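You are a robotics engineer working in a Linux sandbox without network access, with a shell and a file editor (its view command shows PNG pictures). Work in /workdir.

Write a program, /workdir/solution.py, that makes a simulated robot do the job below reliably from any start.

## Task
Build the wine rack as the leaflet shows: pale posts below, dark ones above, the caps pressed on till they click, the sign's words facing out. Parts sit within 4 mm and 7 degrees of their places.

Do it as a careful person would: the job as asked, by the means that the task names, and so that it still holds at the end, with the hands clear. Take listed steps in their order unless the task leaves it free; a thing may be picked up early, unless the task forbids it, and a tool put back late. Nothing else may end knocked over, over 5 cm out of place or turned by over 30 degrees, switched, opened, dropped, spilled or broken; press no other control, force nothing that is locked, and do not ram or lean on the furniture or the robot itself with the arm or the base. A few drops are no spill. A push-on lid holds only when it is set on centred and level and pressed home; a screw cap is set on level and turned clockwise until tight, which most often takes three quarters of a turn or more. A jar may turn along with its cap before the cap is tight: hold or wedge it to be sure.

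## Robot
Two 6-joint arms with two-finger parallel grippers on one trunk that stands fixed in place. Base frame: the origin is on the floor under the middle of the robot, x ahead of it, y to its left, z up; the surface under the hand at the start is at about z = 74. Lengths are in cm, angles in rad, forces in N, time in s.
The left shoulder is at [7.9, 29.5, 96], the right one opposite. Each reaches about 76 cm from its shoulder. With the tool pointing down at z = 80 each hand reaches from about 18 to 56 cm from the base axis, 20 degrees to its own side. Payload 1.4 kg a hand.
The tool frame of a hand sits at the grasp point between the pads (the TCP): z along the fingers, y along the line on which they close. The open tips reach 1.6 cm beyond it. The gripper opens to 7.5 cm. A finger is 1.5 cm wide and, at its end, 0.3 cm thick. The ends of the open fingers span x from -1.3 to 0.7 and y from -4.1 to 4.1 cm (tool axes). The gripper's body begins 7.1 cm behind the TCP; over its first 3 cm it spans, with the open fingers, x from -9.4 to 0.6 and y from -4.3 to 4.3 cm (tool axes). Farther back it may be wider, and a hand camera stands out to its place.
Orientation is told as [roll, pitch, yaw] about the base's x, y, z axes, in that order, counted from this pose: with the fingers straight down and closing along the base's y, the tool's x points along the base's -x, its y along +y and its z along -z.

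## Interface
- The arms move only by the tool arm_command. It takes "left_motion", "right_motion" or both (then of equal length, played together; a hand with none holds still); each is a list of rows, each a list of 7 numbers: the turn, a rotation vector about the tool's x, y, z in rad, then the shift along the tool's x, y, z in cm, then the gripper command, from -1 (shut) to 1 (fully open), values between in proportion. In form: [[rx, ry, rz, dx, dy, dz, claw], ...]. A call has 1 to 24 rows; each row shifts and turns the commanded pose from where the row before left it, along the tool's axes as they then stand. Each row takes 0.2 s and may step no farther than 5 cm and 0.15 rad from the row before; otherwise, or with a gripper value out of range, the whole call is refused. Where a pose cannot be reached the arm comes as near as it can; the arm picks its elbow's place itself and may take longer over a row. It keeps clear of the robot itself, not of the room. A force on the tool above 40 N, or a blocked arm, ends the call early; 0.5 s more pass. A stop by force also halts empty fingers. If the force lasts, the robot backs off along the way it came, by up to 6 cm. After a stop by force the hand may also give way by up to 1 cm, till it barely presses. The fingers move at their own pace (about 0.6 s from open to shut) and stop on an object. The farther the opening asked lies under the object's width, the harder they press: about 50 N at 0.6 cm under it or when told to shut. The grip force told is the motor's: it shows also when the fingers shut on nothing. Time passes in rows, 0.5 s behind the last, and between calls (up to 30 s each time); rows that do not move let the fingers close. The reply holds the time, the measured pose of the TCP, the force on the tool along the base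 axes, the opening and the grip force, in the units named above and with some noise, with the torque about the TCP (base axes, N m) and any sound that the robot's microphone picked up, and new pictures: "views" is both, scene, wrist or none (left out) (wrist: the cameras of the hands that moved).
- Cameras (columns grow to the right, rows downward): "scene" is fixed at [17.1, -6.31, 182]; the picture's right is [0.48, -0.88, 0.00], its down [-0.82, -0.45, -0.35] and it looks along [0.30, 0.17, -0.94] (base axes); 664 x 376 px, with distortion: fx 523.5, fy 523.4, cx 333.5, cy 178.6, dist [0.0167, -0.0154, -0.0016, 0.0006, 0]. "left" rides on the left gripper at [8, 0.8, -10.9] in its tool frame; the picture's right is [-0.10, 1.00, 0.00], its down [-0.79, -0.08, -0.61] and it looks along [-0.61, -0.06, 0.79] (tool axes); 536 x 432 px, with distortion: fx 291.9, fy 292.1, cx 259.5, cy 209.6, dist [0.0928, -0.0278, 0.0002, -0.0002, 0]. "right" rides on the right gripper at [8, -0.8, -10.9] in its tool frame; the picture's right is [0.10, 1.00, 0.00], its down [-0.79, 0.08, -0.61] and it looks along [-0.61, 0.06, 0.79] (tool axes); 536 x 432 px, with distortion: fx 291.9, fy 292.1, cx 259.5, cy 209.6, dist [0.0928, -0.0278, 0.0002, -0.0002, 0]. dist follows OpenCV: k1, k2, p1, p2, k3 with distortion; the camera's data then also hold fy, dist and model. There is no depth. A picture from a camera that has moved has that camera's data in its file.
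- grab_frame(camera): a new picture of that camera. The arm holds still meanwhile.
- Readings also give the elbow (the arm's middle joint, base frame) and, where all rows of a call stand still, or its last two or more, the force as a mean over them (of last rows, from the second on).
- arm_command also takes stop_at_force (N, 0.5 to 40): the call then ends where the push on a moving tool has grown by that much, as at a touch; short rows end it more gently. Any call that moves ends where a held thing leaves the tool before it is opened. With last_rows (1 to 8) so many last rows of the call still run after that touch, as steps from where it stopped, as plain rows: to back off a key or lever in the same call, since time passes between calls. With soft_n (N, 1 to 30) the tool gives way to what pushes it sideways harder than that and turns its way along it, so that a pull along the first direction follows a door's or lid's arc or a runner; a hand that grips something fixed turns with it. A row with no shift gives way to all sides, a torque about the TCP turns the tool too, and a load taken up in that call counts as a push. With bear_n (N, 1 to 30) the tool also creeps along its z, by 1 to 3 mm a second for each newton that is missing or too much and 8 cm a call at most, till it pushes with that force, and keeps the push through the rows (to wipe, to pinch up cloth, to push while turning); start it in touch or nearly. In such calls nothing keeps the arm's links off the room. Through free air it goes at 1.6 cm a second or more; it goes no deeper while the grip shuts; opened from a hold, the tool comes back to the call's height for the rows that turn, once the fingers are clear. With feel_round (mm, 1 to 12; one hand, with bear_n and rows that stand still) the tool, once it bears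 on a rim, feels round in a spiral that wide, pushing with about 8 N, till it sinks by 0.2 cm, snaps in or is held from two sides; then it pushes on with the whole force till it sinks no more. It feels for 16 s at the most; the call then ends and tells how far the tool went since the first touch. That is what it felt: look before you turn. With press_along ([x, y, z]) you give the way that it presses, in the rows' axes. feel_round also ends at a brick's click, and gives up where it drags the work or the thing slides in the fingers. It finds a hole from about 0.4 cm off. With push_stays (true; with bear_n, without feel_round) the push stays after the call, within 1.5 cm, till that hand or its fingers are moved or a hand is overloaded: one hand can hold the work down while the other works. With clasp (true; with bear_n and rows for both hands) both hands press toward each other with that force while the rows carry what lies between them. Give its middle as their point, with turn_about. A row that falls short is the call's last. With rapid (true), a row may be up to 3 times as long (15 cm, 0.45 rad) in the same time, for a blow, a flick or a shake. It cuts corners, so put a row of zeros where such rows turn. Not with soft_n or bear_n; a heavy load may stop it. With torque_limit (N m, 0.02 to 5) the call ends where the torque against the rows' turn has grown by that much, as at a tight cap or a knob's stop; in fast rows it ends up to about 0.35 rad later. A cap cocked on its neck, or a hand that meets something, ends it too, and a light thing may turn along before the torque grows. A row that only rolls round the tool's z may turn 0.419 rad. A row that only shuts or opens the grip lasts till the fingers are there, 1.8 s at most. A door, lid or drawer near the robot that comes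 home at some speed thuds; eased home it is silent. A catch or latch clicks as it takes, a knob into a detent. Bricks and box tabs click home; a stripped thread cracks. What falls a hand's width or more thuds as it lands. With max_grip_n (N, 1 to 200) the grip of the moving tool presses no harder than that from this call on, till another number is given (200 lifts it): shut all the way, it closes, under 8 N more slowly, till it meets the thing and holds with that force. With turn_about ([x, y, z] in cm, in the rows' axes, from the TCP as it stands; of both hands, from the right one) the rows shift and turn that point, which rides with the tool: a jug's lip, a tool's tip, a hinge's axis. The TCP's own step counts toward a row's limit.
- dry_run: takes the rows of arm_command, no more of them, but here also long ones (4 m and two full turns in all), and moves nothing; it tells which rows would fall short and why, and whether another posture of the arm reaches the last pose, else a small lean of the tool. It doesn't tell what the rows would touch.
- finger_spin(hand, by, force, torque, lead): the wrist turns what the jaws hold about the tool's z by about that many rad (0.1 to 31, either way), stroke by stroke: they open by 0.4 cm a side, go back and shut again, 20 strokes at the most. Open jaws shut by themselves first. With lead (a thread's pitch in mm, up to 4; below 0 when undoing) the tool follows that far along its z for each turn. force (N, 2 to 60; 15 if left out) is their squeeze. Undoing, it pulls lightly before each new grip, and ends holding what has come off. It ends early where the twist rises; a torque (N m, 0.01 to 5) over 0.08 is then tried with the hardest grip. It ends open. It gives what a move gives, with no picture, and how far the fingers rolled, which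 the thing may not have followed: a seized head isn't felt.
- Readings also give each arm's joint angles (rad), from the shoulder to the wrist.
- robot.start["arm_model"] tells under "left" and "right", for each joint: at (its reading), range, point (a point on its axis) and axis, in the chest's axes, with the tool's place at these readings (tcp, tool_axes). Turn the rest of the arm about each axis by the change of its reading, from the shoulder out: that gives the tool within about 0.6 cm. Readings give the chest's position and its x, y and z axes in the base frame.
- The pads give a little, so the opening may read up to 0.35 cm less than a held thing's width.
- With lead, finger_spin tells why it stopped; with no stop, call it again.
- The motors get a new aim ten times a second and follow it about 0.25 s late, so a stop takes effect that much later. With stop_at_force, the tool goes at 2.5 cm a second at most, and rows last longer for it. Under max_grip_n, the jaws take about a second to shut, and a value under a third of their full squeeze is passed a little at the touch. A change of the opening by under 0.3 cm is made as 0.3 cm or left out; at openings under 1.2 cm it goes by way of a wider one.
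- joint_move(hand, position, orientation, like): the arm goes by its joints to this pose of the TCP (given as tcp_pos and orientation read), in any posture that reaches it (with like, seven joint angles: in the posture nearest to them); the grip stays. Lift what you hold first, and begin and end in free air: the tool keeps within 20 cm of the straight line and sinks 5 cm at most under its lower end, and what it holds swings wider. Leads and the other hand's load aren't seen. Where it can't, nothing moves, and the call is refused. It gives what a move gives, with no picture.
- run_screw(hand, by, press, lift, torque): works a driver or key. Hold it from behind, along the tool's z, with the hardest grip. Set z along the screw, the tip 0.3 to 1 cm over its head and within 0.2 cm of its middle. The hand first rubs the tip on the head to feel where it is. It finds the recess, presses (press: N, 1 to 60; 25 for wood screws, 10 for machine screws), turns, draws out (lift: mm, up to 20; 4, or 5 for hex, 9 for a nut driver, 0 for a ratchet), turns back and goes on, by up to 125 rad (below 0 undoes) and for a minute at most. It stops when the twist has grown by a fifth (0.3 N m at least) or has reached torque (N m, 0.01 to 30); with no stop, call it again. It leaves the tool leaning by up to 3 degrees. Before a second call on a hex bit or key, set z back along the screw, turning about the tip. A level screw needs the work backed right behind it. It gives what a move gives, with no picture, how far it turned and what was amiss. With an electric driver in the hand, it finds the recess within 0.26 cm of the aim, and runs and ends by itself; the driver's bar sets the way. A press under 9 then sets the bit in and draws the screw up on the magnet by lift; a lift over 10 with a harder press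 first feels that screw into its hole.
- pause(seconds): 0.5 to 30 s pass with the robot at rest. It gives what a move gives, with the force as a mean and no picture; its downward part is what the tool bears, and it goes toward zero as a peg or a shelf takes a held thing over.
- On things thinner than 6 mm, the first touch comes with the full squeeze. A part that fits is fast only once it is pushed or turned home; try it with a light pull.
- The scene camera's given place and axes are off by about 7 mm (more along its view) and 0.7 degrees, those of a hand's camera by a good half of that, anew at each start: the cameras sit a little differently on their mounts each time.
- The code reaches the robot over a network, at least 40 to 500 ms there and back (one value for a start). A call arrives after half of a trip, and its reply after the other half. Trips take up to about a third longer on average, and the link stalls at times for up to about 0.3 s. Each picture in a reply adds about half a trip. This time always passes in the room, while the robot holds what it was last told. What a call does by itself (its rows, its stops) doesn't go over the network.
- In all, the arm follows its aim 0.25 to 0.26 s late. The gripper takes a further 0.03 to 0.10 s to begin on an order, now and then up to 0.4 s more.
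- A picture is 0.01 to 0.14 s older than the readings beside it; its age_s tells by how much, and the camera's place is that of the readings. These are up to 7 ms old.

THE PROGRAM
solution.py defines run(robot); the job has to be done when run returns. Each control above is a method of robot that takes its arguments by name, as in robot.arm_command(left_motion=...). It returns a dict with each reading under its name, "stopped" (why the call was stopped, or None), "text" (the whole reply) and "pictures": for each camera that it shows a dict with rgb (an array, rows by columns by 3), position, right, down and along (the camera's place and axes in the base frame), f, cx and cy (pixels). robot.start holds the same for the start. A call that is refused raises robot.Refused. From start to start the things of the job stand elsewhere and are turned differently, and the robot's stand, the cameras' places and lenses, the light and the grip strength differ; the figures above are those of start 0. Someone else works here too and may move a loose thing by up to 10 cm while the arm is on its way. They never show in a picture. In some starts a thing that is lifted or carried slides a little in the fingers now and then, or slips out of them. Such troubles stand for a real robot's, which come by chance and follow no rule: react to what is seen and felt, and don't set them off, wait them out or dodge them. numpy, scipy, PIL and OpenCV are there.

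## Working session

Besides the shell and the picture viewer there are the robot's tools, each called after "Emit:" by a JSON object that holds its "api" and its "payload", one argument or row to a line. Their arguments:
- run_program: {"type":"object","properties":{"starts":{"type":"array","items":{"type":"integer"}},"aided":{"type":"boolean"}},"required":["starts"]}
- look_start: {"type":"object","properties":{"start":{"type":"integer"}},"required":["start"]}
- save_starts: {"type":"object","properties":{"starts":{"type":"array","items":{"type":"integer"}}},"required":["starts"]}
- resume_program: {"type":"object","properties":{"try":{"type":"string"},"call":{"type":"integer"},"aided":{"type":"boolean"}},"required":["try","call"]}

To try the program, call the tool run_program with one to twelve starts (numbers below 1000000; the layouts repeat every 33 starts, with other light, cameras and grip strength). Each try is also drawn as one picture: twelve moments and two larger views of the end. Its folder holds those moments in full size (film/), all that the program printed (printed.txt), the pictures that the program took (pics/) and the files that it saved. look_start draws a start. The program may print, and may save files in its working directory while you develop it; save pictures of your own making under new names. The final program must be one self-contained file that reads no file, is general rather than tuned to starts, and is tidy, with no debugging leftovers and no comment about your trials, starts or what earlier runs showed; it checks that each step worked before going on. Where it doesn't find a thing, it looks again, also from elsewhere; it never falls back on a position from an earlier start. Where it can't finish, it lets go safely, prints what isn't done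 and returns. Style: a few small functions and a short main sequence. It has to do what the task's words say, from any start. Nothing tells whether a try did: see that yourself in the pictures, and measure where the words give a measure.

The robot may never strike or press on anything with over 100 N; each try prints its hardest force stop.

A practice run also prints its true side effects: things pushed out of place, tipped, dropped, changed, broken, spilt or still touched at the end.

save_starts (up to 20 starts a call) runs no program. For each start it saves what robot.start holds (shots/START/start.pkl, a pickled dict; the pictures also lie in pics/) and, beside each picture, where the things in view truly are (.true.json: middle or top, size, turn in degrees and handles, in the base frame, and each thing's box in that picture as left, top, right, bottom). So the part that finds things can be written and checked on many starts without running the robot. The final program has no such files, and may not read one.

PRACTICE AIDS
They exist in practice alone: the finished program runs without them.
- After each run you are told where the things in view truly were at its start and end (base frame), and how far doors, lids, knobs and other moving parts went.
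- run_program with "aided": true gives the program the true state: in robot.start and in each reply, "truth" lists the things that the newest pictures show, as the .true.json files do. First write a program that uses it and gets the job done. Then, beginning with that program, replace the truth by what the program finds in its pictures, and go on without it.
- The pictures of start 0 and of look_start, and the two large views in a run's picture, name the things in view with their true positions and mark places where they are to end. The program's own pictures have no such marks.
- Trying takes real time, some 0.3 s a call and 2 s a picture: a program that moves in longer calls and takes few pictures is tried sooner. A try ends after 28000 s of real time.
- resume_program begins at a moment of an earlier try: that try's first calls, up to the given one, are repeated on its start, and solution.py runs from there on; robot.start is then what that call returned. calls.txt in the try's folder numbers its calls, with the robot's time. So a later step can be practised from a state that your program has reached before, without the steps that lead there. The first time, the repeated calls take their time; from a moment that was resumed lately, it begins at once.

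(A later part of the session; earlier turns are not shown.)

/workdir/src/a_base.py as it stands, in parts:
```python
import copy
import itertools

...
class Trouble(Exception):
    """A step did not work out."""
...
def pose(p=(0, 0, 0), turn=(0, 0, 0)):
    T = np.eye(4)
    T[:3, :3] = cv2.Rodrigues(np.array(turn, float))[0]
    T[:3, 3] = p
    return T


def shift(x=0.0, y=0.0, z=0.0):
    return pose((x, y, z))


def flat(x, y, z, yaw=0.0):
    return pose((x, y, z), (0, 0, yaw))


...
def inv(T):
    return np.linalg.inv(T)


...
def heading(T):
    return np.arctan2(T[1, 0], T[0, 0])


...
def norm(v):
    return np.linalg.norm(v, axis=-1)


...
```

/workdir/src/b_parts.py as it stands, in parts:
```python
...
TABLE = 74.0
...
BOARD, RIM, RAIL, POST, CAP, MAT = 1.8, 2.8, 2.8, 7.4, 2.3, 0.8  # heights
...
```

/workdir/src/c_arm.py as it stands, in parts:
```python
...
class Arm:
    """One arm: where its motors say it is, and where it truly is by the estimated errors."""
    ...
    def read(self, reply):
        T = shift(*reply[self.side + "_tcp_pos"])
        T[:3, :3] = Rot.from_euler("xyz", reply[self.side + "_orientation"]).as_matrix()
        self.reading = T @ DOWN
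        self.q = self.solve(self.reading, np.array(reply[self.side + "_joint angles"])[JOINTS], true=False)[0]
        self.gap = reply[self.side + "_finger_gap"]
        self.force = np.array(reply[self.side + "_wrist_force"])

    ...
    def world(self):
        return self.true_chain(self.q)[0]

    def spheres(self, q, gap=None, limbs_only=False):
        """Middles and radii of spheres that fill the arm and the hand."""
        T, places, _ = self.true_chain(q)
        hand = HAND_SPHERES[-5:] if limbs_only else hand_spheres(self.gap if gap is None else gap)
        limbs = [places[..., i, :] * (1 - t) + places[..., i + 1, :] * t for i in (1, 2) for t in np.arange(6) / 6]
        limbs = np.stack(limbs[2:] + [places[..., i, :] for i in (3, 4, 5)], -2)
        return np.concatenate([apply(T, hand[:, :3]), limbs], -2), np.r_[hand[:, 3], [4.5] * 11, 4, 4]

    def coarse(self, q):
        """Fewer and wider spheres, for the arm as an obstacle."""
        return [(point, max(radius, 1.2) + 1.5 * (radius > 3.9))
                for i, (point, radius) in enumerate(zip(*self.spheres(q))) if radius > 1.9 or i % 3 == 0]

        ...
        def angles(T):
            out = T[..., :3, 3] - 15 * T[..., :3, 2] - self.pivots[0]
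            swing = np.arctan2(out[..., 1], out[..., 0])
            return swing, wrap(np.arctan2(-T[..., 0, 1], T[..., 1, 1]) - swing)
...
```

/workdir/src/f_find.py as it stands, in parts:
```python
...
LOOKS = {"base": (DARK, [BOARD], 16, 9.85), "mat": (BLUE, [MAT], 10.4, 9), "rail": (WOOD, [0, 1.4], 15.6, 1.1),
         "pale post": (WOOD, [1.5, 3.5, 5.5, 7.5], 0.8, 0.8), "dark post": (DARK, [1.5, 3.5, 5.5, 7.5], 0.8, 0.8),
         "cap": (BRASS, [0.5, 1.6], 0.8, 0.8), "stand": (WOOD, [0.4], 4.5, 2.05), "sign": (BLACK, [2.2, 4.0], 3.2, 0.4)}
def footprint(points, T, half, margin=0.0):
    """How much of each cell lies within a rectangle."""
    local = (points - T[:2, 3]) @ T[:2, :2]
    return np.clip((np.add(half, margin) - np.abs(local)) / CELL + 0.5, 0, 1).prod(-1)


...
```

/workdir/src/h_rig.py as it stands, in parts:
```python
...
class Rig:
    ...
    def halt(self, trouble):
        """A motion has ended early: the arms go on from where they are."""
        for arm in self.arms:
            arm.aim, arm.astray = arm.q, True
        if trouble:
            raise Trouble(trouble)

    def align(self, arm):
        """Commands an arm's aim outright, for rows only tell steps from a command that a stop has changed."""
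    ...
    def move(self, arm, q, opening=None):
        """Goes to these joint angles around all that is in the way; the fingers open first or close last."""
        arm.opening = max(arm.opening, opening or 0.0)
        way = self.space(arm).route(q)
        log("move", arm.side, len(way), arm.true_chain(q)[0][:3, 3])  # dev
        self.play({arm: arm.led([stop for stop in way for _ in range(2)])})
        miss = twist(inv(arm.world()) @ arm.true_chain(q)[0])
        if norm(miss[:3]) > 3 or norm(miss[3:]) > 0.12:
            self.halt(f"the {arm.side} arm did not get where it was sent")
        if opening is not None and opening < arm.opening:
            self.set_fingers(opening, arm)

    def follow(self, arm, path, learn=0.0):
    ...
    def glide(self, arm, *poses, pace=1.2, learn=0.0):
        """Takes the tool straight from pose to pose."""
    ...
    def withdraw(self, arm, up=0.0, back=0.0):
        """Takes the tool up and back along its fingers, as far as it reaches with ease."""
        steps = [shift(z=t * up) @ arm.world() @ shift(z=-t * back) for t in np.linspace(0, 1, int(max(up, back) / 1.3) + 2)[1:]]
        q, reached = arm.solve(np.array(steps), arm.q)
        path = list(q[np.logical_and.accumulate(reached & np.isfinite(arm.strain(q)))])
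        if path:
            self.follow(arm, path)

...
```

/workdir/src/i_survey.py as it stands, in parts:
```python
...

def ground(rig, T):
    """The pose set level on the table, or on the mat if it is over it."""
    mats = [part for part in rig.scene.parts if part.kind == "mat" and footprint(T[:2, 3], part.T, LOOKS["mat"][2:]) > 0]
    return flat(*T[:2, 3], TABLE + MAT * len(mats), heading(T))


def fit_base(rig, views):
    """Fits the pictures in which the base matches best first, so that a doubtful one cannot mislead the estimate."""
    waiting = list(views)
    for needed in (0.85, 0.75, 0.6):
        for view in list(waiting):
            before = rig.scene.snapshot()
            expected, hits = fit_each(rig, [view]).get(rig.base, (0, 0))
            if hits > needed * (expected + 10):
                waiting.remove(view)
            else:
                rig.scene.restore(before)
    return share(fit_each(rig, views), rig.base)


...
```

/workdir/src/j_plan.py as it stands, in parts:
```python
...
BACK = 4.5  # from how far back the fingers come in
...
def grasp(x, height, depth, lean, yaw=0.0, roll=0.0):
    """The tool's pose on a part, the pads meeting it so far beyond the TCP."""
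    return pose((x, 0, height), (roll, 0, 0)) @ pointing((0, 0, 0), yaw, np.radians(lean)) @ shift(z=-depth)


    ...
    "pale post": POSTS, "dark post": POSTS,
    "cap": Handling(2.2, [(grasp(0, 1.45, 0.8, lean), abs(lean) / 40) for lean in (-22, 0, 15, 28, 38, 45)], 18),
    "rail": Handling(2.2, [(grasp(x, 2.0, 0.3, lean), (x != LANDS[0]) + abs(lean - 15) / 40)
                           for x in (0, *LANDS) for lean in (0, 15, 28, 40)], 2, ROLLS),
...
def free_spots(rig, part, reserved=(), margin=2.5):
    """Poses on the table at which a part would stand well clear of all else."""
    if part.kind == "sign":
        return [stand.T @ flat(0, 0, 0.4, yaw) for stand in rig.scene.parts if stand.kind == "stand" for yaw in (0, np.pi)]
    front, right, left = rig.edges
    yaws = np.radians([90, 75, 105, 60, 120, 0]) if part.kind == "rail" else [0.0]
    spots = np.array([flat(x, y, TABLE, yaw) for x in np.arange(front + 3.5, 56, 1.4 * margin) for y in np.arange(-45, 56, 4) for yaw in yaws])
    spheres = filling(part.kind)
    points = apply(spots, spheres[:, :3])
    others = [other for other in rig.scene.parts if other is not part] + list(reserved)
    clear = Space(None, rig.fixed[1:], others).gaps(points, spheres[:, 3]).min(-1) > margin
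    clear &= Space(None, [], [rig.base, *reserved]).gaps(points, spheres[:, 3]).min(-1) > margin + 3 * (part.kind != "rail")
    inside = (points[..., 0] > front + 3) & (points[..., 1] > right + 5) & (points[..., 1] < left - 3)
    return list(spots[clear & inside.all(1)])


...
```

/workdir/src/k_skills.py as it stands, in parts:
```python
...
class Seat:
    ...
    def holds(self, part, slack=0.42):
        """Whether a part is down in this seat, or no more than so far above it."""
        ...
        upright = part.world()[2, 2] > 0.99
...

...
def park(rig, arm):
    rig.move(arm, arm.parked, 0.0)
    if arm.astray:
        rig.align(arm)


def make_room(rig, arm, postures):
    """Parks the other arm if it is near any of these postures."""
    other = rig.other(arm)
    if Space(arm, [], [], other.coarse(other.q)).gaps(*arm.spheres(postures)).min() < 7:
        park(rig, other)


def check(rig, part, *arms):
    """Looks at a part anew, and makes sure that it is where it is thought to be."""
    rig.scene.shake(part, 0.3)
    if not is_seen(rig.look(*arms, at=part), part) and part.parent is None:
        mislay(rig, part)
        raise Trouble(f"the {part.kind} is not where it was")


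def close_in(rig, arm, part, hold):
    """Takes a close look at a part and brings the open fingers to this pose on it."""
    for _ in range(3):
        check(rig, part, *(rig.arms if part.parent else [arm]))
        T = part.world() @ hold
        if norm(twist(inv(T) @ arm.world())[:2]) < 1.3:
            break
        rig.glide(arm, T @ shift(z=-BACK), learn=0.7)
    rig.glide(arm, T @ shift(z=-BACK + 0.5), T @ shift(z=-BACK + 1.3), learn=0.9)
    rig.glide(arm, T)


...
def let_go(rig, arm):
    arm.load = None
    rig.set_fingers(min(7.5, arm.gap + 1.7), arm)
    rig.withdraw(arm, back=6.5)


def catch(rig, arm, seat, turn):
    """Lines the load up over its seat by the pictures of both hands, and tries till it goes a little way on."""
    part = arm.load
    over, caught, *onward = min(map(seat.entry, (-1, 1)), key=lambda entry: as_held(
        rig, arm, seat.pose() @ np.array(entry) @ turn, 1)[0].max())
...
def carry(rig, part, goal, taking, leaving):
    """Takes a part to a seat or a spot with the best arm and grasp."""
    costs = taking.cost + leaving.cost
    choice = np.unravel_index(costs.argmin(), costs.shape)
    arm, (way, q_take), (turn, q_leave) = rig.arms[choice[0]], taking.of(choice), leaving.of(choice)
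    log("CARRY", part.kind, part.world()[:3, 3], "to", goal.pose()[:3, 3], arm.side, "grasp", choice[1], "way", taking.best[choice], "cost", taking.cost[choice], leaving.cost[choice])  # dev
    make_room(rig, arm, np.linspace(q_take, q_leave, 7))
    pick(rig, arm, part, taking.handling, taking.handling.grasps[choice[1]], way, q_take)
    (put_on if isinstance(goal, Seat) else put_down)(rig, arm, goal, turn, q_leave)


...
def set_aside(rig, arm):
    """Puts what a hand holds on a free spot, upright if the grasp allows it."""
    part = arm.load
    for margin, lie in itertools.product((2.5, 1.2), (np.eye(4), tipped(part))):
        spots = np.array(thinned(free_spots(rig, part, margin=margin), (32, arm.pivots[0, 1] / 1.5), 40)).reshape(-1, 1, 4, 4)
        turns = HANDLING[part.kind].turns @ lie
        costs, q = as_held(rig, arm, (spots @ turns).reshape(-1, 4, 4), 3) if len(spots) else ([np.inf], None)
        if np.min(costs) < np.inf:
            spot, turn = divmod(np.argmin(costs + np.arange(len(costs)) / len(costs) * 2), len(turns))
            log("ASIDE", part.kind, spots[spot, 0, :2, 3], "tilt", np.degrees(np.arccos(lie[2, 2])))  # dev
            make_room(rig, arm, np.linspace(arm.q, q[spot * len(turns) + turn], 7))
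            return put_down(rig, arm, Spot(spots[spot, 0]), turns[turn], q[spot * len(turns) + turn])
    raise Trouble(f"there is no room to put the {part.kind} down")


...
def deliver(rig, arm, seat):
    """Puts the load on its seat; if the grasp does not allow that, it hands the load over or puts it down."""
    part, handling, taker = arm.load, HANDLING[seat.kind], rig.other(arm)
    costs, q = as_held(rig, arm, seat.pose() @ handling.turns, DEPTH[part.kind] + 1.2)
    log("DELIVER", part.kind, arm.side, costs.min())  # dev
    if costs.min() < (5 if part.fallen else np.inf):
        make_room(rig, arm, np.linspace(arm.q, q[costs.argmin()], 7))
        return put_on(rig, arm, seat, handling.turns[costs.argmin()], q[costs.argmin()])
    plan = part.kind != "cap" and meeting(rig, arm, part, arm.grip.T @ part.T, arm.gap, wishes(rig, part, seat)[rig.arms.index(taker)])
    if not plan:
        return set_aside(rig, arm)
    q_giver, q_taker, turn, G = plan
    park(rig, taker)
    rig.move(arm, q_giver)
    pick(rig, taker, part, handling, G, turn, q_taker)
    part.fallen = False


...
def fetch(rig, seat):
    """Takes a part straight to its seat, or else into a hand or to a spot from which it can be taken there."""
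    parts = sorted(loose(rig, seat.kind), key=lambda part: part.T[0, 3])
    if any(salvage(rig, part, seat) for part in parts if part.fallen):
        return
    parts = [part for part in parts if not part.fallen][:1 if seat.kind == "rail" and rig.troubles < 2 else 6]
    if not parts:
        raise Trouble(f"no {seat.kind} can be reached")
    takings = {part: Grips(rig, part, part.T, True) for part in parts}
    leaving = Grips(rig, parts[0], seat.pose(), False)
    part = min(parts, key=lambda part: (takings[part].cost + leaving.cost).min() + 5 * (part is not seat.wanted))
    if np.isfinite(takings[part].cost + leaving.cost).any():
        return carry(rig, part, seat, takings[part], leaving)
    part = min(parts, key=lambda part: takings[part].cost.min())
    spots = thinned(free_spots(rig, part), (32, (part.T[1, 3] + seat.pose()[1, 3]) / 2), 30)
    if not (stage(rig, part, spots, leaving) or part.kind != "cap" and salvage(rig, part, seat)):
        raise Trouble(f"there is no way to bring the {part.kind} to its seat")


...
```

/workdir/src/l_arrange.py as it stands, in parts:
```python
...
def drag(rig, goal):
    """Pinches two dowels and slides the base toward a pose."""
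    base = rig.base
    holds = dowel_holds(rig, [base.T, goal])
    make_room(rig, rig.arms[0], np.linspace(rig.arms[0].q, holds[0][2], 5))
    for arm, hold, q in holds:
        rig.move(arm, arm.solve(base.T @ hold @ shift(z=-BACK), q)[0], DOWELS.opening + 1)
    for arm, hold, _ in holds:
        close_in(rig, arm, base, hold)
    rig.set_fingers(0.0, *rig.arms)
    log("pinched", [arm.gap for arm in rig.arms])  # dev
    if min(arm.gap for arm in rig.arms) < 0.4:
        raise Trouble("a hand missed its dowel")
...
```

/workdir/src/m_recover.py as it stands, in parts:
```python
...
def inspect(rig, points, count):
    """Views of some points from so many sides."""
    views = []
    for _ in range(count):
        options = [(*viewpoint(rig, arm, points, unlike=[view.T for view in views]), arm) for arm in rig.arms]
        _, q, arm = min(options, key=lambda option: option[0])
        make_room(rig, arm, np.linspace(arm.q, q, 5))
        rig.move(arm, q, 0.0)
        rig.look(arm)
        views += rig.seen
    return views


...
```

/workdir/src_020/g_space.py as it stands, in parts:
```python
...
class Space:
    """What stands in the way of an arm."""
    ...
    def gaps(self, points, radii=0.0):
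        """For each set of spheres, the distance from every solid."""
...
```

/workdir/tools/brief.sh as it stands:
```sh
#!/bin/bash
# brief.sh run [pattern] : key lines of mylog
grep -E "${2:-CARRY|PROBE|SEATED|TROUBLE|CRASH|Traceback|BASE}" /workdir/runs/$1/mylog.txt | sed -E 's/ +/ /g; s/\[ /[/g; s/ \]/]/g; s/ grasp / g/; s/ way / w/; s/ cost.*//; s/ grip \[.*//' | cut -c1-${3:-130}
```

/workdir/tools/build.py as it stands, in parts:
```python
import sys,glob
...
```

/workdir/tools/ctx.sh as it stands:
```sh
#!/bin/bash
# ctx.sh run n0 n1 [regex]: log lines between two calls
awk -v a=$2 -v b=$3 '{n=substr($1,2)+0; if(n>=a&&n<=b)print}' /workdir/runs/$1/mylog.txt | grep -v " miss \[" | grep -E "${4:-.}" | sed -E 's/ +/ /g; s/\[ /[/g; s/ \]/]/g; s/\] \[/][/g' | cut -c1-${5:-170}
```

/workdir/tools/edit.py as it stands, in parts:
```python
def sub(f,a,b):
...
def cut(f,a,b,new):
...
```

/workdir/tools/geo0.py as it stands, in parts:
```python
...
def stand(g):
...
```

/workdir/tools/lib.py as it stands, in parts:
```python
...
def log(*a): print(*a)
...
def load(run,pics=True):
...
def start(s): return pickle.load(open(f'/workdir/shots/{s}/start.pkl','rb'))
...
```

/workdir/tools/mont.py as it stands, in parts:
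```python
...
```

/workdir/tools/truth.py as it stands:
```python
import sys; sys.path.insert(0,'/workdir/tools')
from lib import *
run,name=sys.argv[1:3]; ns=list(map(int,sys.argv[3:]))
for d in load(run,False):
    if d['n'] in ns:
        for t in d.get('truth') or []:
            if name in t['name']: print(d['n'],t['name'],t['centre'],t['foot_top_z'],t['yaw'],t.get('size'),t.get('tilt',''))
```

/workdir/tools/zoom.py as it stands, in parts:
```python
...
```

View /workdir/runs/025_start0/film.png

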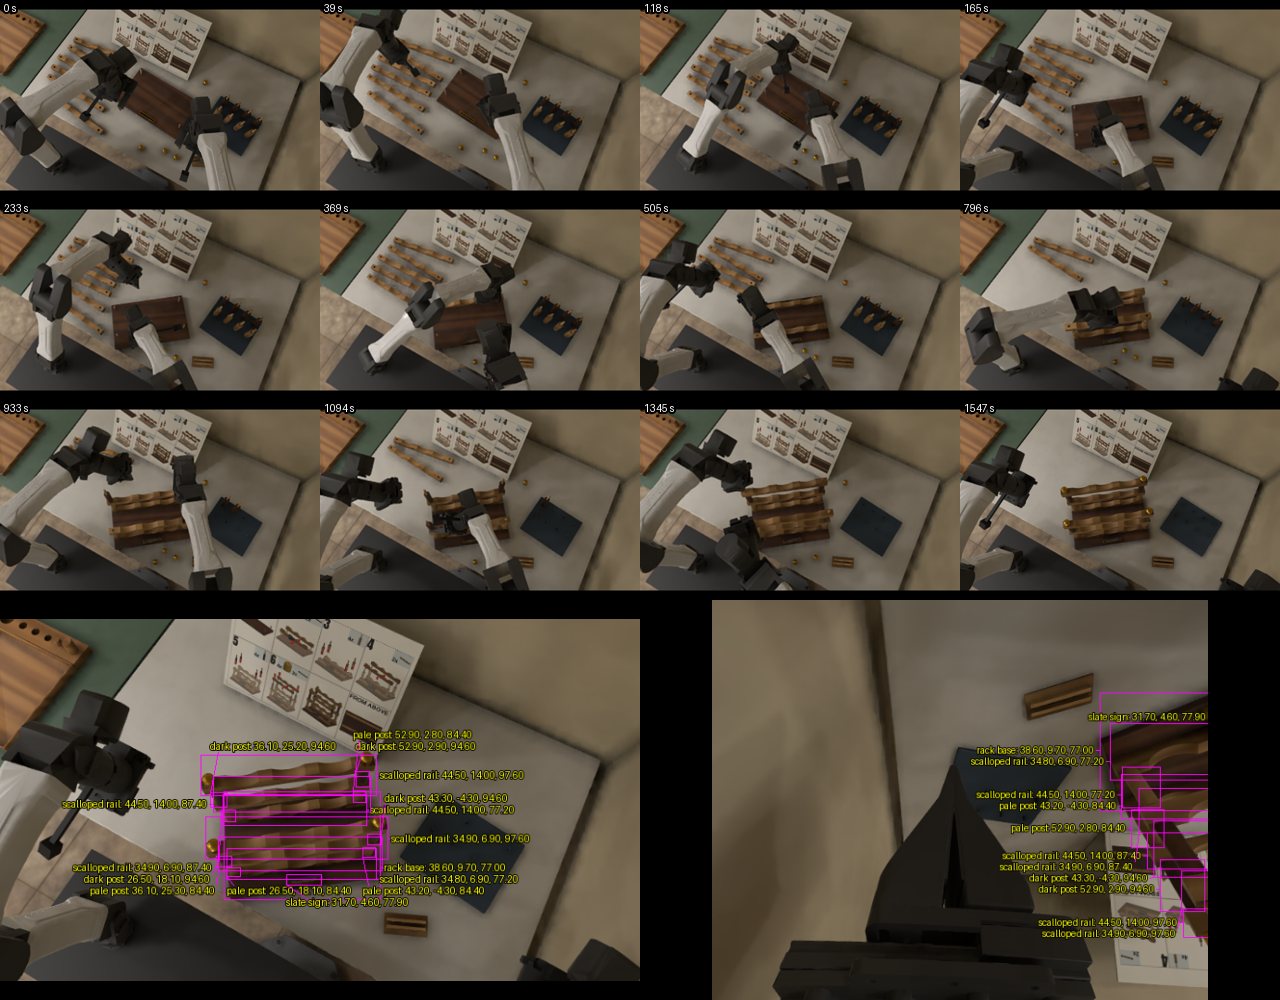

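```bash
cd /workdir; tail -n +52 view/fake_all.txt | cut -c1-150; tools/ctx.sh 025_start6 350 404 "CARRY|TROUBLE|move|gripped|viewpoint|DELIVER" 130; python3 - <<'E'
import sys; sys.path.insert(0,'tools')
from lib import *
L=load('025_start6',False)
for d in L[357:363]: print(d['n'],d['call'],[ (k,len(v)) for k,v in d['kw'].items() if 'motion' in k],[l[:330] for l in d['text'].splitlines() if 'reach' in l], d['left_joint angles'],d['right_joint angles'])
print(L[0]['arm_model']['left']['range'])
E
```

```text
BASE [45.29  1.54] 176.5 to [44.  3.] 176.5 27.8
22 ok 19 sR5 rR5 rL3 pL2 pR1 pR1 pR1 rL1 rL3 dR2 dR1 dR1 dR0 rL1 rL4 cL5 cR3 cR3 cR4 64s sim 644s
BASE [52.79  2.9 ] 78.8 to [36.  3.] 90.8 27.1
23 ok 21 cR3 cR2 sR3 rL6 rL3 pR1 pR1 pR1 pR1 rL1 rL2 dR1 dR2 dR2 dR1 rL2 rL4 cR6 cR4 cR3 cR3 57s sim 712s
[358 857s] CARRY rail [51.65 42.9 74.] to [47.6 8.35 96.19] left grasp 7 way 9 cost 1.36 0.44
[358 857s] move left 3 [52.05 35.62 79.67]
[359 861s] TROUBLE a pose was out of reach
[360 862s] CARRY rail [51.65 42.9 74.] to [47.6 8.35 96.19] left grasp 7 way 9 cost 1.36 0.45
[360 862s] move left 2 [52.05 35.62 79.67]
[361 863s] TROUBLE a pose was out of reach
[362 864s] CARRY rail [58.19 42.93 74.] to [47.6 8.35 96.19] left grasp 7 way 9 cost 1.98 0.91
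[362 864s] move left 2 [58. 35.64 79.67]
[363 866s] TROUBLE a pose was out of reach
[364 867s] CARRY rail [51.65 42.9 74.] to [47.6 8.35 96.19] left grasp 6 way 9 cost 1.96 1.66
[364 867s] move left 2 [52. 36.45 80.23]
[365 869s] TROUBLE a pose was out of reach
[366 870s] CARRY rail [51.65 42.9 74.] to [47.6 8.35 96.19] left grasp 6 way 9 cost 1.28 2.40
[366 870s] move left 2 [52. 36.45 80.23]
[367 872s] TROUBLE a pose was out of reach
[368 873s] CARRY rail [51.65 42.9 74.] to [47.6 8.35 96.19] left grasp 7 way 9 cost 2.03 4.08
[368 873s] move left 2 [52.05 35.62 79.67]
[369 874s] TROUBLE a pose was out of reach
[370 875s] CARRY rail [58.19 42.93 74.] to [47.6 8.35 96.19] left grasp 7 way 9 cost 2.96 1.13
[370 875s] move left 2 [58. 35.64 79.67]
[371 877s] TROUBLE a pose was out of reach
[372 878s] CARRY rail [51.65 42.9 74.] to [47.6 8.35 96.19] left grasp 7 way 11 cost 3.68 1.16
[372 878s] move left 2 [51.45 35.59 79.85]
[377 889s] gripped rail 2.14 [0.06 0.04 -0.01 -0. 0. 0.]
[378 891s] move left 3 [46.08 12.46 104.83]
[380 900s] viewpoint right 5.51 [45. 25.] 36.00 1.00
[380 900s] move right 1 [32.66 -5.52 114.27]
[397 935s] CARRY rail [58.19 42.92 74.] to [36.23 4.19 96.17] left grasp 6 way 9 cost 1.51 0.29
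[397 935s] move left 2 [58.02 36.47 80.23]
[403 949s] gripped rail 0.00 [-0.86 -0.53 -2.06 0.02 -0. 0.]
[403 949s] TROUBLE the grip on the rail failed
357 arm_command [('right_motion', 2)] [] [1.278, 0.147, 0.0, 1.96, 0.333, 2.393, 0.7] [0.457, 0.349, 0.0, 1.557, 0.937, 1.091, -1.042]
358 arm_command [('right_motion', 7)] [] [1.278, 0.147, 0.0, 1.958, 0.333, 2.393, 0.7] [0.367, 0.318, 0.0, 1.374, 1.199, 1.072, -1.138]
359 arm_command [('left_motion', 23)] ['left hand out of reach, approached as far as the arm can: row 5 (row 5: the arm would meet the other arm; short by 0.7 cm and 0.035 rad)'] [0.937, 0.319, 0.0, 1.737, 0.508, 2.379, 1.063] [0.367, 0.318, 0.0, 1.374, 1.199, 1.072, -1.138]
360 arm_command [('left_motion', 1), ('right_motion', 1)] [] [0.937, 0.319, 0.0, 1.737, 0.508, 2.379, 1.065] [0.368, 0.318, 0.0, 1.365, 1.204, 1.072, -1.138]
361 arm_command [('left_motion', 17)] ['left hand out of reach, approached as far as the arm can: row 1 (row 1: the arm would meet the other arm; short by 3.6 cm and 0.122 rad)'] [0.937, 0.319, 0.0, 1.737, 0.508, 2.379, 1.065] [0.368, 0.318, 0.0, 1.363, 1.204, 1.072, -1.138]
362 arm_command [('left_motion', 1), ('right_motion', 1)] [] [0.934, 0.319, 0.0, 1.735, 0.497, 2.367, 1.065] [0.368, 0.309, 0.0, 1.363, 1.199, 1.073, -1.136]
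[[-2.58309, 3.01942], [-1.53589, 2.05949], [0.0, 0.0], [0.03491, 3.05433], [-1.53589, 1.53589], [0.03491, 3.10669], [-2.05949, 2.05949]]
```

```bash
cd /workdir; cat > tools/t14.py <<'E'
import sys; sys.path.insert(0,'/workdir/tools')
from lib import *
import types,re
for run in sorted(os.listdir('/workdir/runs')):
    if not os.path.exists(f'/workdir/runs/{run}/log.pkl') or run<'015': continue
    L=load(run,False); last=None
    for d in L:
        if 'meet the other' in d.get('text','') or 'meet the' in d.get('text',''):
            S=start(int(run.split('start')[1])); arms=[Arm(s,S) for s in('left','right')]
            for a in arms: a.read(d)
            (a,ra),(b,rb)=[x.spheres(x.q) for x in arms]
            D=norm(a[:,None]-b)-ra[:,None]-rb; i,j=np.unravel_index(D.argmin(),D.shape)
            key=(i,j,round(D.min()))
            if key!=last: print(run,d['n'],re.findall(r'(\w+ hand out).*?(meet the \w+ \w*); short by ([\d.]+)',d['text']),'min %.1f'%D.min(),i-len(a),j-len(b),a[i],b[j],ra[i],rb[j],arms[0].reading[:3,3],arms[1].reading[:3,3])
            last=key
E
python3 tools/t14.py | cut -c1-230
```

```text
017_start25 58 [] min 13.6 -50 -2 [ 25.16  33.73 100.91] [24.07 16.74 94.84] 0.45 4.0 [ 25.17  33.94 102.08] [22.34 12.65 76.93]
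020_start19 206 [] min 19.0 -13 -2 [  5.77  29.97 104.5 ] [22.99 10.34 95.97] 4.5 4.0 [ 24.87  33.95 102.06] [20.95 11.11 77.62]
020_start4 343 [('left hand out', 'meet the other arm', '2.2')] min 2.7 -32 -2 [ 35.29   6.62 106.31] [ 35.67  -1.28 104.72] 1.3275000000000001 4.0 [35.23  9.11 97.3 ] [30.39 -1.2  87.74]
025_start19 70 [] min 19.2 -13 -2 [  5.75  29.97 104.5 ] [23.24 10.78 94.77] 4.5 4.0 [ 25.13  34.1  102.41] [21.07 11.43 76.43]
025_start6 359 [('left hand out', 'meet the other arm', '0.7')] min 3.2 -2 -57 [ 30.89  -3.95 110.89] [ 37.87  -8.54 109.1 ] 4.0 1.3275000000000001 [40.03 -0.59 95.61] [ 41.22 -11.7  100.47]
025_start6 371 [('left hand out', 'meet the other arm', '3.8')] min 2.4 -2 -57 [ 32.62  -3.28 112.33] [ 37.97  -8.49 110.14] 4.0 1.3275000000000001 [41.91 -0.74 97.  ] [ 41.52 -11.52 101.55]
```

```bash
cd /workdir; awk '{n=substr($1,2)+0; if(n>=397&&n<=404)print}' runs/025_start6/mylog.txt | sed -E 's/ +/ /g; s/\[ /[/g; s/ \]/]/g' | cut -c1-200; python3 - <<'E'
import sys; sys.path.insert(0,'tools')
from lib import *
L=load('025_start6',False)
for d in L[397:405]: print(d['n'],d['call'],[ (k,len(v)) for k,v in d['kw'].items() if 'motion' in k],[l[:230] for l in d['text'].splitlines() if 'reach' in l or 'heard' in l], d['left_tcp_pos'],d['left_wrist_force'],d['left_finger_gap'])
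E
python3 tools/truth.py 025_start6 rail 371 400 | cut -c1-100; ls runs/025_start6/fit40* runs/025_start6/fit39*
```

```text
[397 935s] l 6 miss [0.25 -0.01 0.44] [-0.14 -0.37 -0.13 -0.66 -0.24 -0.01] [-1 -1 -1 1 -1 -1] [-0.3 -0.8 -0.1]
[397 935s] checkpoint
[397 935s] CARRY rail [58.19 42.92 74.] to [36.23 4.19 96.17] left grasp 6 way 9 cost 1.51 0.29
[397 935s] move left 2 [58.02 36.47 80.23]
[401 945s] l 3 miss [0.5 -0.65 0.43] [0.6 0.34 -1.71 0.6 -0.41 0.46] [-1 1 1 -1 1 -1] [-0.32 -1.69 1.72 -1.14 0.86 -0.3]
[402 947s] l 4 miss [0.74 -0.98 2.33] [1.03 -1.58 -2.13 2.17 -0.33 -0.04] [-1 1 1 -1 1 -1] [-1.4 -3.9 8.9]
[403 949s] gripped rail 0.00 [-0.86 -0.53 -2.06 0.02 -0. 0.]
[403 949s] TROUBLE the grip on the rail failed
397 arm_command [('left_motion', 7)] [] [44.57, 16.84, 103.48] [-0.3, -0.8, -0.1] 3.84
398 arm_command [('left_motion', 24)] [] [58.01, 36.35, 81.11] [-1.7, -0.3, 0.8] 3.84
399 arm_command [('left_motion', 2)] [] [58.01, 36.35, 81.11] [-2.0, 0.4, 0.5] 3.84
400 arm_command [('left_motion', 1)] [] [58.01, 36.36, 81.1] [-1.6, 0.4, 0.6] 3.84
401 arm_command [('left_motion', 4)] [] [57.78, 36.96, 79.21] [-2.4, -0.6, 0.3] 3.84
402 arm_command [('left_motion', 5)] [] [58.05, 38.12, 78.29] [-1.4, -3.9, 8.9] 3.84
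403 arm_command [('left_motion', 2)] [] [57.84, 38.87, 78.22] [-3.6, -2.5, 6.3] 0.0
404 arm_command [('left_motion', 1), ('right_motion', 1)] [] [58.2, 38.75, 78.69] [4.1, 0.2, -0.9] 0.0
371 scalloped rail [47.2, 8.8, 77.2] [75.8, 78.6] 111.0 [31.2, 2.2, 2.8] 0
371 scalloped rail [36.1, 4.5, 77.2] [75.8, 78.6] 111.0 [31.2, 2.2, 2.8] 0
371 scalloped rail [47.3, 8.8, 87.4] [86.0, 88.8] 111.0 [31.2, 2.2, 2.8] 0
371 scalloped rail [36.1, 4.6, 87.4] [86.0, 88.8] 111.0 [31.2, 2.2, 2.8] 0
371 scalloped rail [50.7, 43.2, 75.4] [74.0, 76.8] -86.0 [31.2, 2.2, 2.8] 0
371 scalloped rail [57.2, 43.3, 75.4] [74.0, 76.8] -91.0 [31.2, 2.2, 2.8] 0
400 scalloped rail [47.2, 8.8, 77.2] [75.8, 78.6] 111.0 [31.2, 2.2, 2.8] 0
400 scalloped rail [36.1, 4.5, 77.2] [75.8, 78.6] 111.0 [31.2, 2.2, 2.8] 0
400 scalloped rail [47.3, 8.8, 87.4] [86.0, 88.8] 111.0 [31.2, 2.2, 2.8] 0
400 scalloped rail [36.1, 4.6, 87.4] [86.0, 88.8] 111.0 [31.2, 2.2, 2.8] 0
400 scalloped rail [47.2, 8.8, 97.6] [96.2, 99.0] 111.0 [31.2, 2.2, 2.8] 0
400 scalloped rail [57.2, 43.3, 75.4] [74.0, 76.8] -91.0 [31.2, 2.2, 2.8] 0
runs/025_start6/fit395_left.jpg
runs/025_start6/fit395_right.jpg
runs/025_start6/fit400_left.jpg
runs/025_start6/fit409_left.jpg
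```

```bash
cd /workdir; python3 tools/zoom.py 025_start6 400:l 409:l; python3 tools/truth.py 025_start6 rail 409 415 | grep 75.4| cut -c1-100
```

```text
409 scalloped rail [58.5, 44.0, 75.4] [74.0, 76.8] -89.0 [31.2, 2.2, 2.8] 0
415 scalloped rail [58.5, 44.0, 75.4] [74.0, 76.8] -89.0 [31.2, 2.2, 2.8] 0
```

View /workdir/view/a.png

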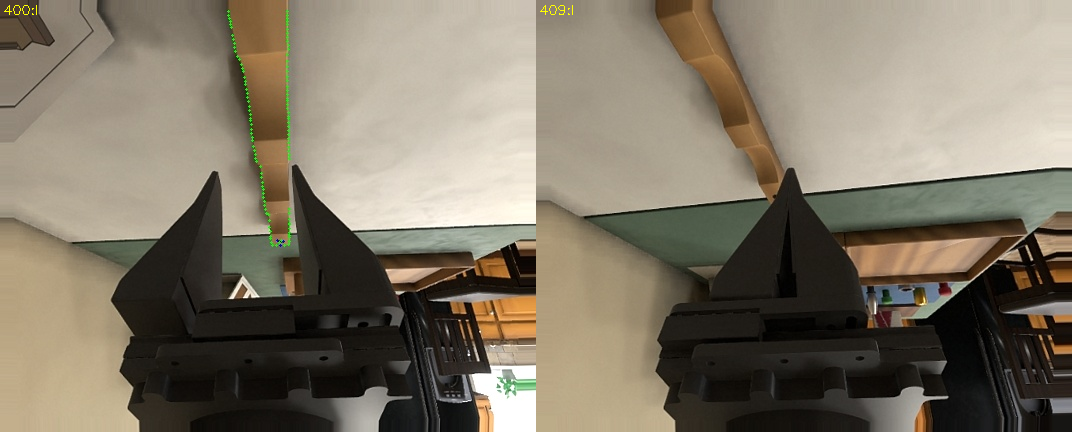

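```bash
cd /workdir; tail -n +56 view/fake_all.txt | cut -c1-150; pgrep -f fake.py; cat tools/edit.py
```

```text
BASE [35.41  1.69] 177.7 to [35.41  1.69] 177.7 26.1
24 ok 19 sR5 rL8 rL4 pL1 pR1 pR2 pL1 rL2 rL3 dR1 dR1 dR0 dR1 rL1 rL2 cR5 cR6 cR3 cR4 75s sim 628s
7702
def sub(f,a,b):
    p='/workdir/src/'+f; s=open(p).read(); assert a in s,(f,a); open(p,'w').write(s.replace(a,b))
def cut(f,a,b,new):
    p='/workdir/src/'+f; s=open(p).read(); i=s.index(a); j=s.index(b,i) if b else len(s); open(p,'w').write(s[:i]+new+s[j:])
```

```bash
cd /workdir; tools/brief.sh 025_start4 "CARRY sign|gripped sign|SEATED" 100 | head -3; ls runs/025_start4/my0[0-4]*; 
```

```text
[19 34s] CARRY sign [22.89 -13.33 74.4] to [26.68 12.85 75.8] left g12 w0
[25 77s] gripped sign 0.49 [0. 0.03 0.02 0. -0. -0.01]
[40 105s] SEATED? [[-0.02 0.06 0.28] [-0.02 0.06 0.19]] share 0.67
runs/025_start4/my000_left.png
runs/025_start4/my000_right.png
runs/025_start4/my000_scene.png
runs/025_start4/my004_left.png
runs/025_start4/my004_right.png
runs/025_start4/my007_left.png
runs/025_start4/my007_right.png
runs/025_start4/my010_left.png
runs/025_start4/my010_right.png
runs/025_start4/my013_left.png
runs/025_start4/my013_right.png
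runs/025_start4/my016_left.png
runs/025_start4/my016_right.png
runs/025_start4/my019_left.png
runs/025_start4/my019_right.png
runs/025_start4/my022_left.png
runs/025_start4/my030_left.png
runs/025_start4/my030_right.png
runs/025_start4/my033_left.png
runs/025_start4/my033_right.png
runs/025_start4/my040_left.png
runs/025_start4/my040_right.png
runs/025_start4/my044_left.png
```

```bash
cd /workdir; python3 tools/zoom.py 025_start4 4:rw 7:rw 30:rw 40:rw 19:rw 16:rw
```

```text
(no output)
```

View /workdir/view/a.png

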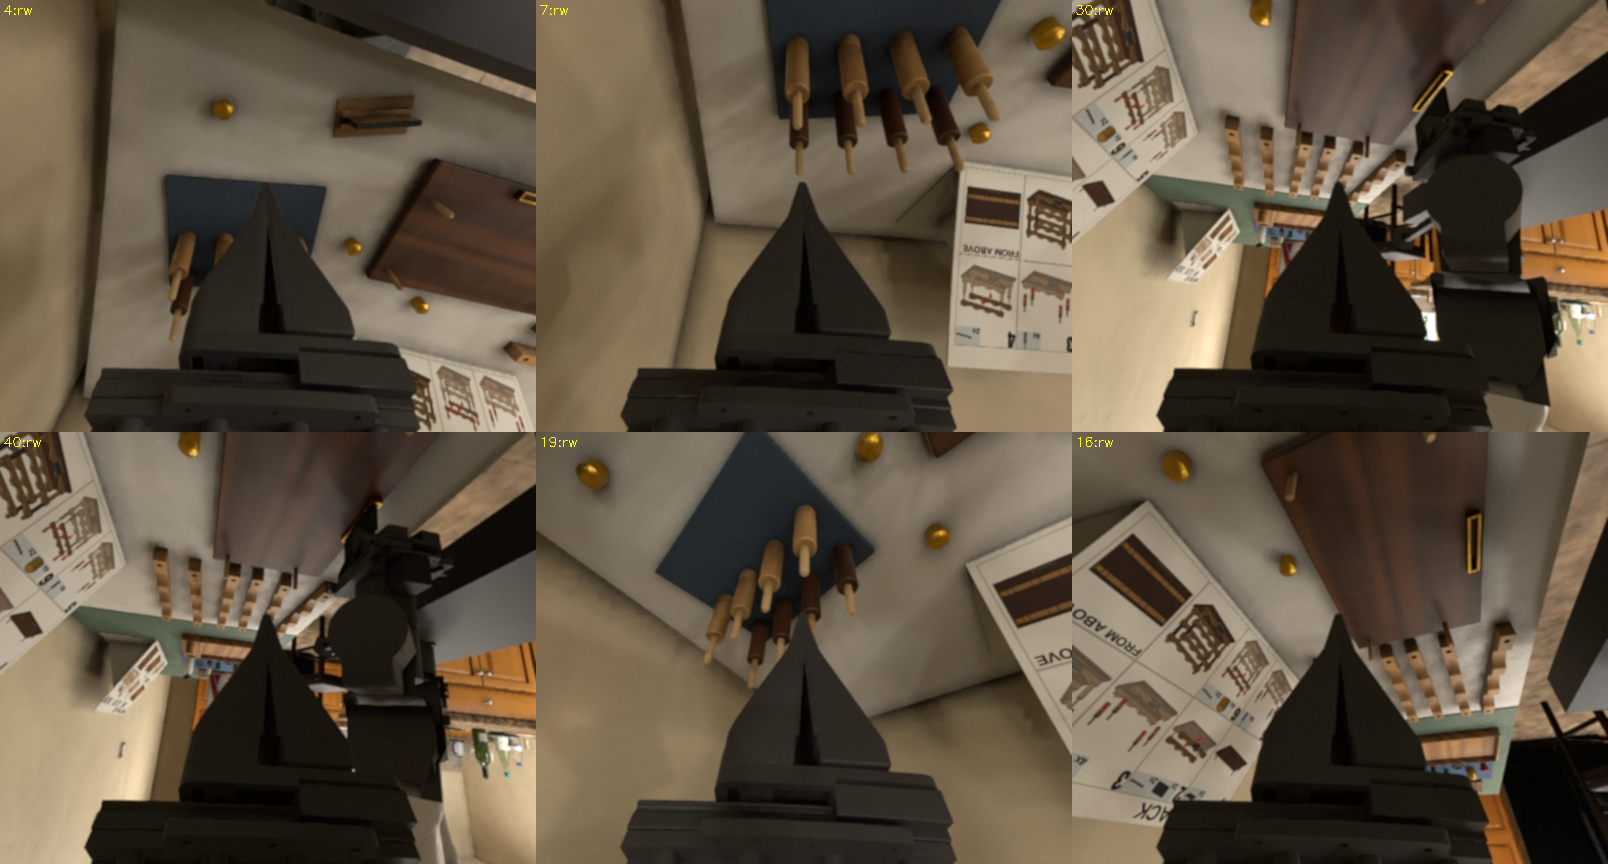

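```bash
cd /workdir; cat > /tmp/e1.py <<'E'
import sys; sys.path.insert(0,'/workdir/tools')
from edit import *
sub('a_base.py',"import copy\n","import contextlib\nimport copy\n")
sub('h_rig.py',"""            self.halt(f"the {arm.side} arm did not get where it was sent")
""","""            self.halt(f"the {arm.side} arm did not get where it was sent")
        if arm.astray:
            self.align(arm)
""")
sub('k_skills.py',"""    rig.move(arm, arm.parked, 0.0)
    if arm.astray:
        rig.align(arm)
""","""    rig.move(arm, arm.parked, 0.0)
""")
cut('k_skills.py',"def make_room","def check",'''def make_room(rig, arm, *stops):
    """Parks the other arm if it is near the way through these joint angles."""
    other, way = rig.other(arm), np.vstack([np.linspace(a, b, 6) for a, b in zip((arm.q, *stops), stops)])
    if Space(arm, [], [], other.coarse(other.q)).gaps(*arm.spheres(way[1:])).min() < 6:
        park(rig, other)


''')
sub('k_skills.py',"make_room(rig, arm, np.linspace(q_take, q_leave, 7))","make_room(rig, arm, q_take, q_leave)")
sub('k_skills.py',"make_room(rig, arm, np.linspace(arm.q, q[spot * len(turns) + turn], 7))","make_room(rig, arm, q[spot * len(turns) + turn])")
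sub('k_skills.py',"make_room(rig, arm, np.linspace(arm.q, q[costs.argmin()], 7))","make_room(rig, arm, q[costs.argmin()])")
sub('l_arrange.py',"make_room(rig, rig.arms[0], np.linspace(rig.arms[0].q, holds[0][2], 5))","make_room(rig, rig.arms[0], holds[0][2])")
sub('m_recover.py',"make_room(rig, arm, np.linspace(arm.q, q, 5))","make_room(rig, arm, q)")
sub('c_arm.py',"max(radius, 1.2) + 1.5 * (radius > 3.9))","max(radius, 1.2) + (1.5 if radius > 3.9 else 1.0))")
sub('k_skills.py',"""    rig.glide(arm, T @ shift(z=-BACK + 0.5), T @ shift(z=-BACK + 1.3), learn=0.9)
    rig.glide(arm, T)
""","""    for _ in range(3):
        rig.glide(arm, T @ shift(z=-BACK + 0.5), T @ shift(z=-BACK + 1.3), learn=0.9)
        if abs((inv(T) @ arm.world())[1, 3]) < 0.45:
            break
    rig.glide(arm, T)
    if norm(T[:3, 3] - arm.world()[:3, 3]) > 1.3:
        raise Trouble(f"the fingers do not get around the {part.kind}")
""")
cut('j_plan.py','    if part.kind == "sign":\n        return [stand.T','    spots = np.array','''    front, right, left = rig.edges
    yaws = np.radians({"rail": [90, 75, 105, 60, 120, 0], "sign": range(0, 360, 45)}.get(part.kind, [0]))
''')
sub('k_skills.py',"(32, (part.T[1, 3] + seat.pose()[1, 3]) / 2), 30)","(32, (part.T[1, 3] + seat.pose()[1, 3]) / 2), 60)")
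sub('j_plan.py',"for lean in (-22, 0, 15, 28, 38, 45)], 18)","for lean in (-22, 0, 15, 28, 38, 45)]\n                    + [(grasp(0, 1.95, 0.9, lean), 2.5) for lean in (48, 53)], 18)")
cut('i_survey.py',"def ground","def fit_base",'''def ground(rig, T):
    """The pose set level on the table, or on the mat or the sign's stand if it is over it."""
    under = [{"mat": MAT, "stand": 0.4}[part.kind] for part in rig.scene.parts
             if part.kind in ("mat", "stand") and footprint(T[:2, 3], part.T, LOOKS[part.kind][2:]) > 0]
    return flat(*T[:2, 3], TABLE + sum(under), heading(T))


''')
sub('m_recover.py',"""            rig.withdraw(arm, back=6.5)

""","""            rig.withdraw(arm, back=6.5)
    for arm in sorted(rig.arms, key=lambda arm: -arm.world()[2, 3]):
        with contextlib.suppress(Trouble):
            if not arm.load:
                park(rig, arm)

""")
E
python3 /tmp/e1.py; tail -n +58 view/fake_all.txt | cut -c1-150; cd tools; OMP_NUM_THREADS=1 timeout 560 python3 fake.py 17 20 31 28 2>&1 | cut -c1-170
```

```text
BASE [37.19  4.91] 168.4 to [37.19  4.91] 168.4 36.8
17 ok 20 sL2 sL2 rL5 rL3 pL2 pR2 pR1 pR1 rL2 rL1 dR2 dR1 dR1 dR0 rL2 rL2 cR5 cR4 cR4 cR4 71s sim 619s
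BASE [39.77 12.23] 165.9 to [39.77 12.23] 165.9 38.6
20 ok 20 sL2 sL3 rL6 rL3 pL1 pL1 pR2 pR1 rL2 rL1 dL1 dR1 dR1 dR0 rL1 rL2 cL3 cR4 cL3 cR3 52s sim 650s
BASE [38.31 12.37] -173.3 to [38.31 12.37] -173.3 43.6
31 ok 20 sR4 sL2 rL6 rL4 pL1 pL1 pR2 pR1 rL3 rL1 dL1 dL1 dR1 dR0 rL1 rL1 cL4 cR4 cR3 cR3 98s sim 663s
BASE [41.72 12.61] -86.5 to [38.  6.] -74.5 25.1
28 ok 21 cR3 sR2 cL3 rL3 rL5 pR2 pR2 pR2 pR1 rL2 rL2 dR2 dR1 dR1 dR0 rL1 rL3 cL4 cR6 cL3 cL3 77s sim 681s
```

```bash
cd /workdir; tail -n +58 view/fake_all.txt | cut -c1-150; pkill -f fake.py; cd tools; (OMP_NUM_THREADS=1 timeout 570 python3 fake.py 26 27 29 30 32 > ../view/f1.txt 2>&1 &); OMP_NUM_THREADS=1 timeout 560 python3 fake.py 25 2>&1 | cut -c1-170; cut -c1-170 ../view/f1.txt
```

```text
BASE [39.57  7.23] -89.0 to [39.57  7.23] -89.0 31.3
25 ok 19 sL4 rR3 rL6 pL1 pR2 pL2 pL1 rL2 rL2 dR2 dR1 dR1 dR1 rL4 rL2 cL3 cL3 cR3 cR3 85s sim 622s
BASE [48.89  3.4 ] -89.5 to [36.  0.] -89.5 28.2
26 ok 21 rL5 sR3 cR4 rL4 rL8 pR1 pR1 pR1 pR1 rL1 rL1 dR1 dR1 dR1 dR0 rL2 rL5 cL4 cR4 cR3 cR3 53s sim 698s
BASE [44.82  6.38] 161.2 to [40.  3.] 173.2 25.0
27 ok 20 sR4 cR4 rL6 rL3 pL1 pR1 pR1 pR1 rL1 rL2 dR1 dR1 dR1 dR1 rL1 rL3 cL3 cR3 cR3 cR3 59s sim 672s
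BASE [41.72 12.61] -86.5 to [38.  6.] -74.5 25.1
TROUBLE there is no way to bring the cap to its seat
  seat [37.27 -8.73 99.  ] [2.19 1.86]
  part [ 72.08 -12.04  74.  ] -0 [inf inf] 95 22.0
28 there is no way to bring the cap to its seat 20 cR3 sR2 cL3 rL3 rL5 pR2 pR2 pR2 pR1 rL2 rL2 dR2 dR1 dR1 dR0 rL1 rL3 cL3 cL3 cL3 84s sim 659s
BASE [40.93  9.46] -26.2 to [40.93  9.46] -26.2 22.5
29 ok 19 sL2 rL4 rL5 pL2 pR2 pR1 pR1 rL2 rL1 dL2 dR1 dR1 dR0 rL1 rL3 cL4 cL3 cR4 cR3 47s sim 603s
BASE [39.57  7.23] -89.0 to [39.57  7.23] -89.0 31.3
25 ok 19 sL4 rR3 rL6 pL1 pR2 pL2 pL1 rL2 rL2 dR2 dR1 dR1 dR1 rL4 rL2 cL3 cL3 cR3 cR3 77s sim 620s
BASE [48.89  3.4 ] -89.5 to [36.  0.] -89.5 28.2
26 ok 21 rL5 sR3 cR4 rL4 rL8 pR1 pR1 pR1 pR1 rL1 rL1 dR1 dR1 dR1 dR0 rL2 rL5 cL4 cR4 cR3 cR3 53s sim 696s
```

```bash
cd /workdir; python3 tools/build.py dev; cd tools; (OMP_NUM_THREADS=1 nice python3 fake.py 16 -v > ../view/f2.txt 2>&1 &)
```

```text
built 2215 lines
```

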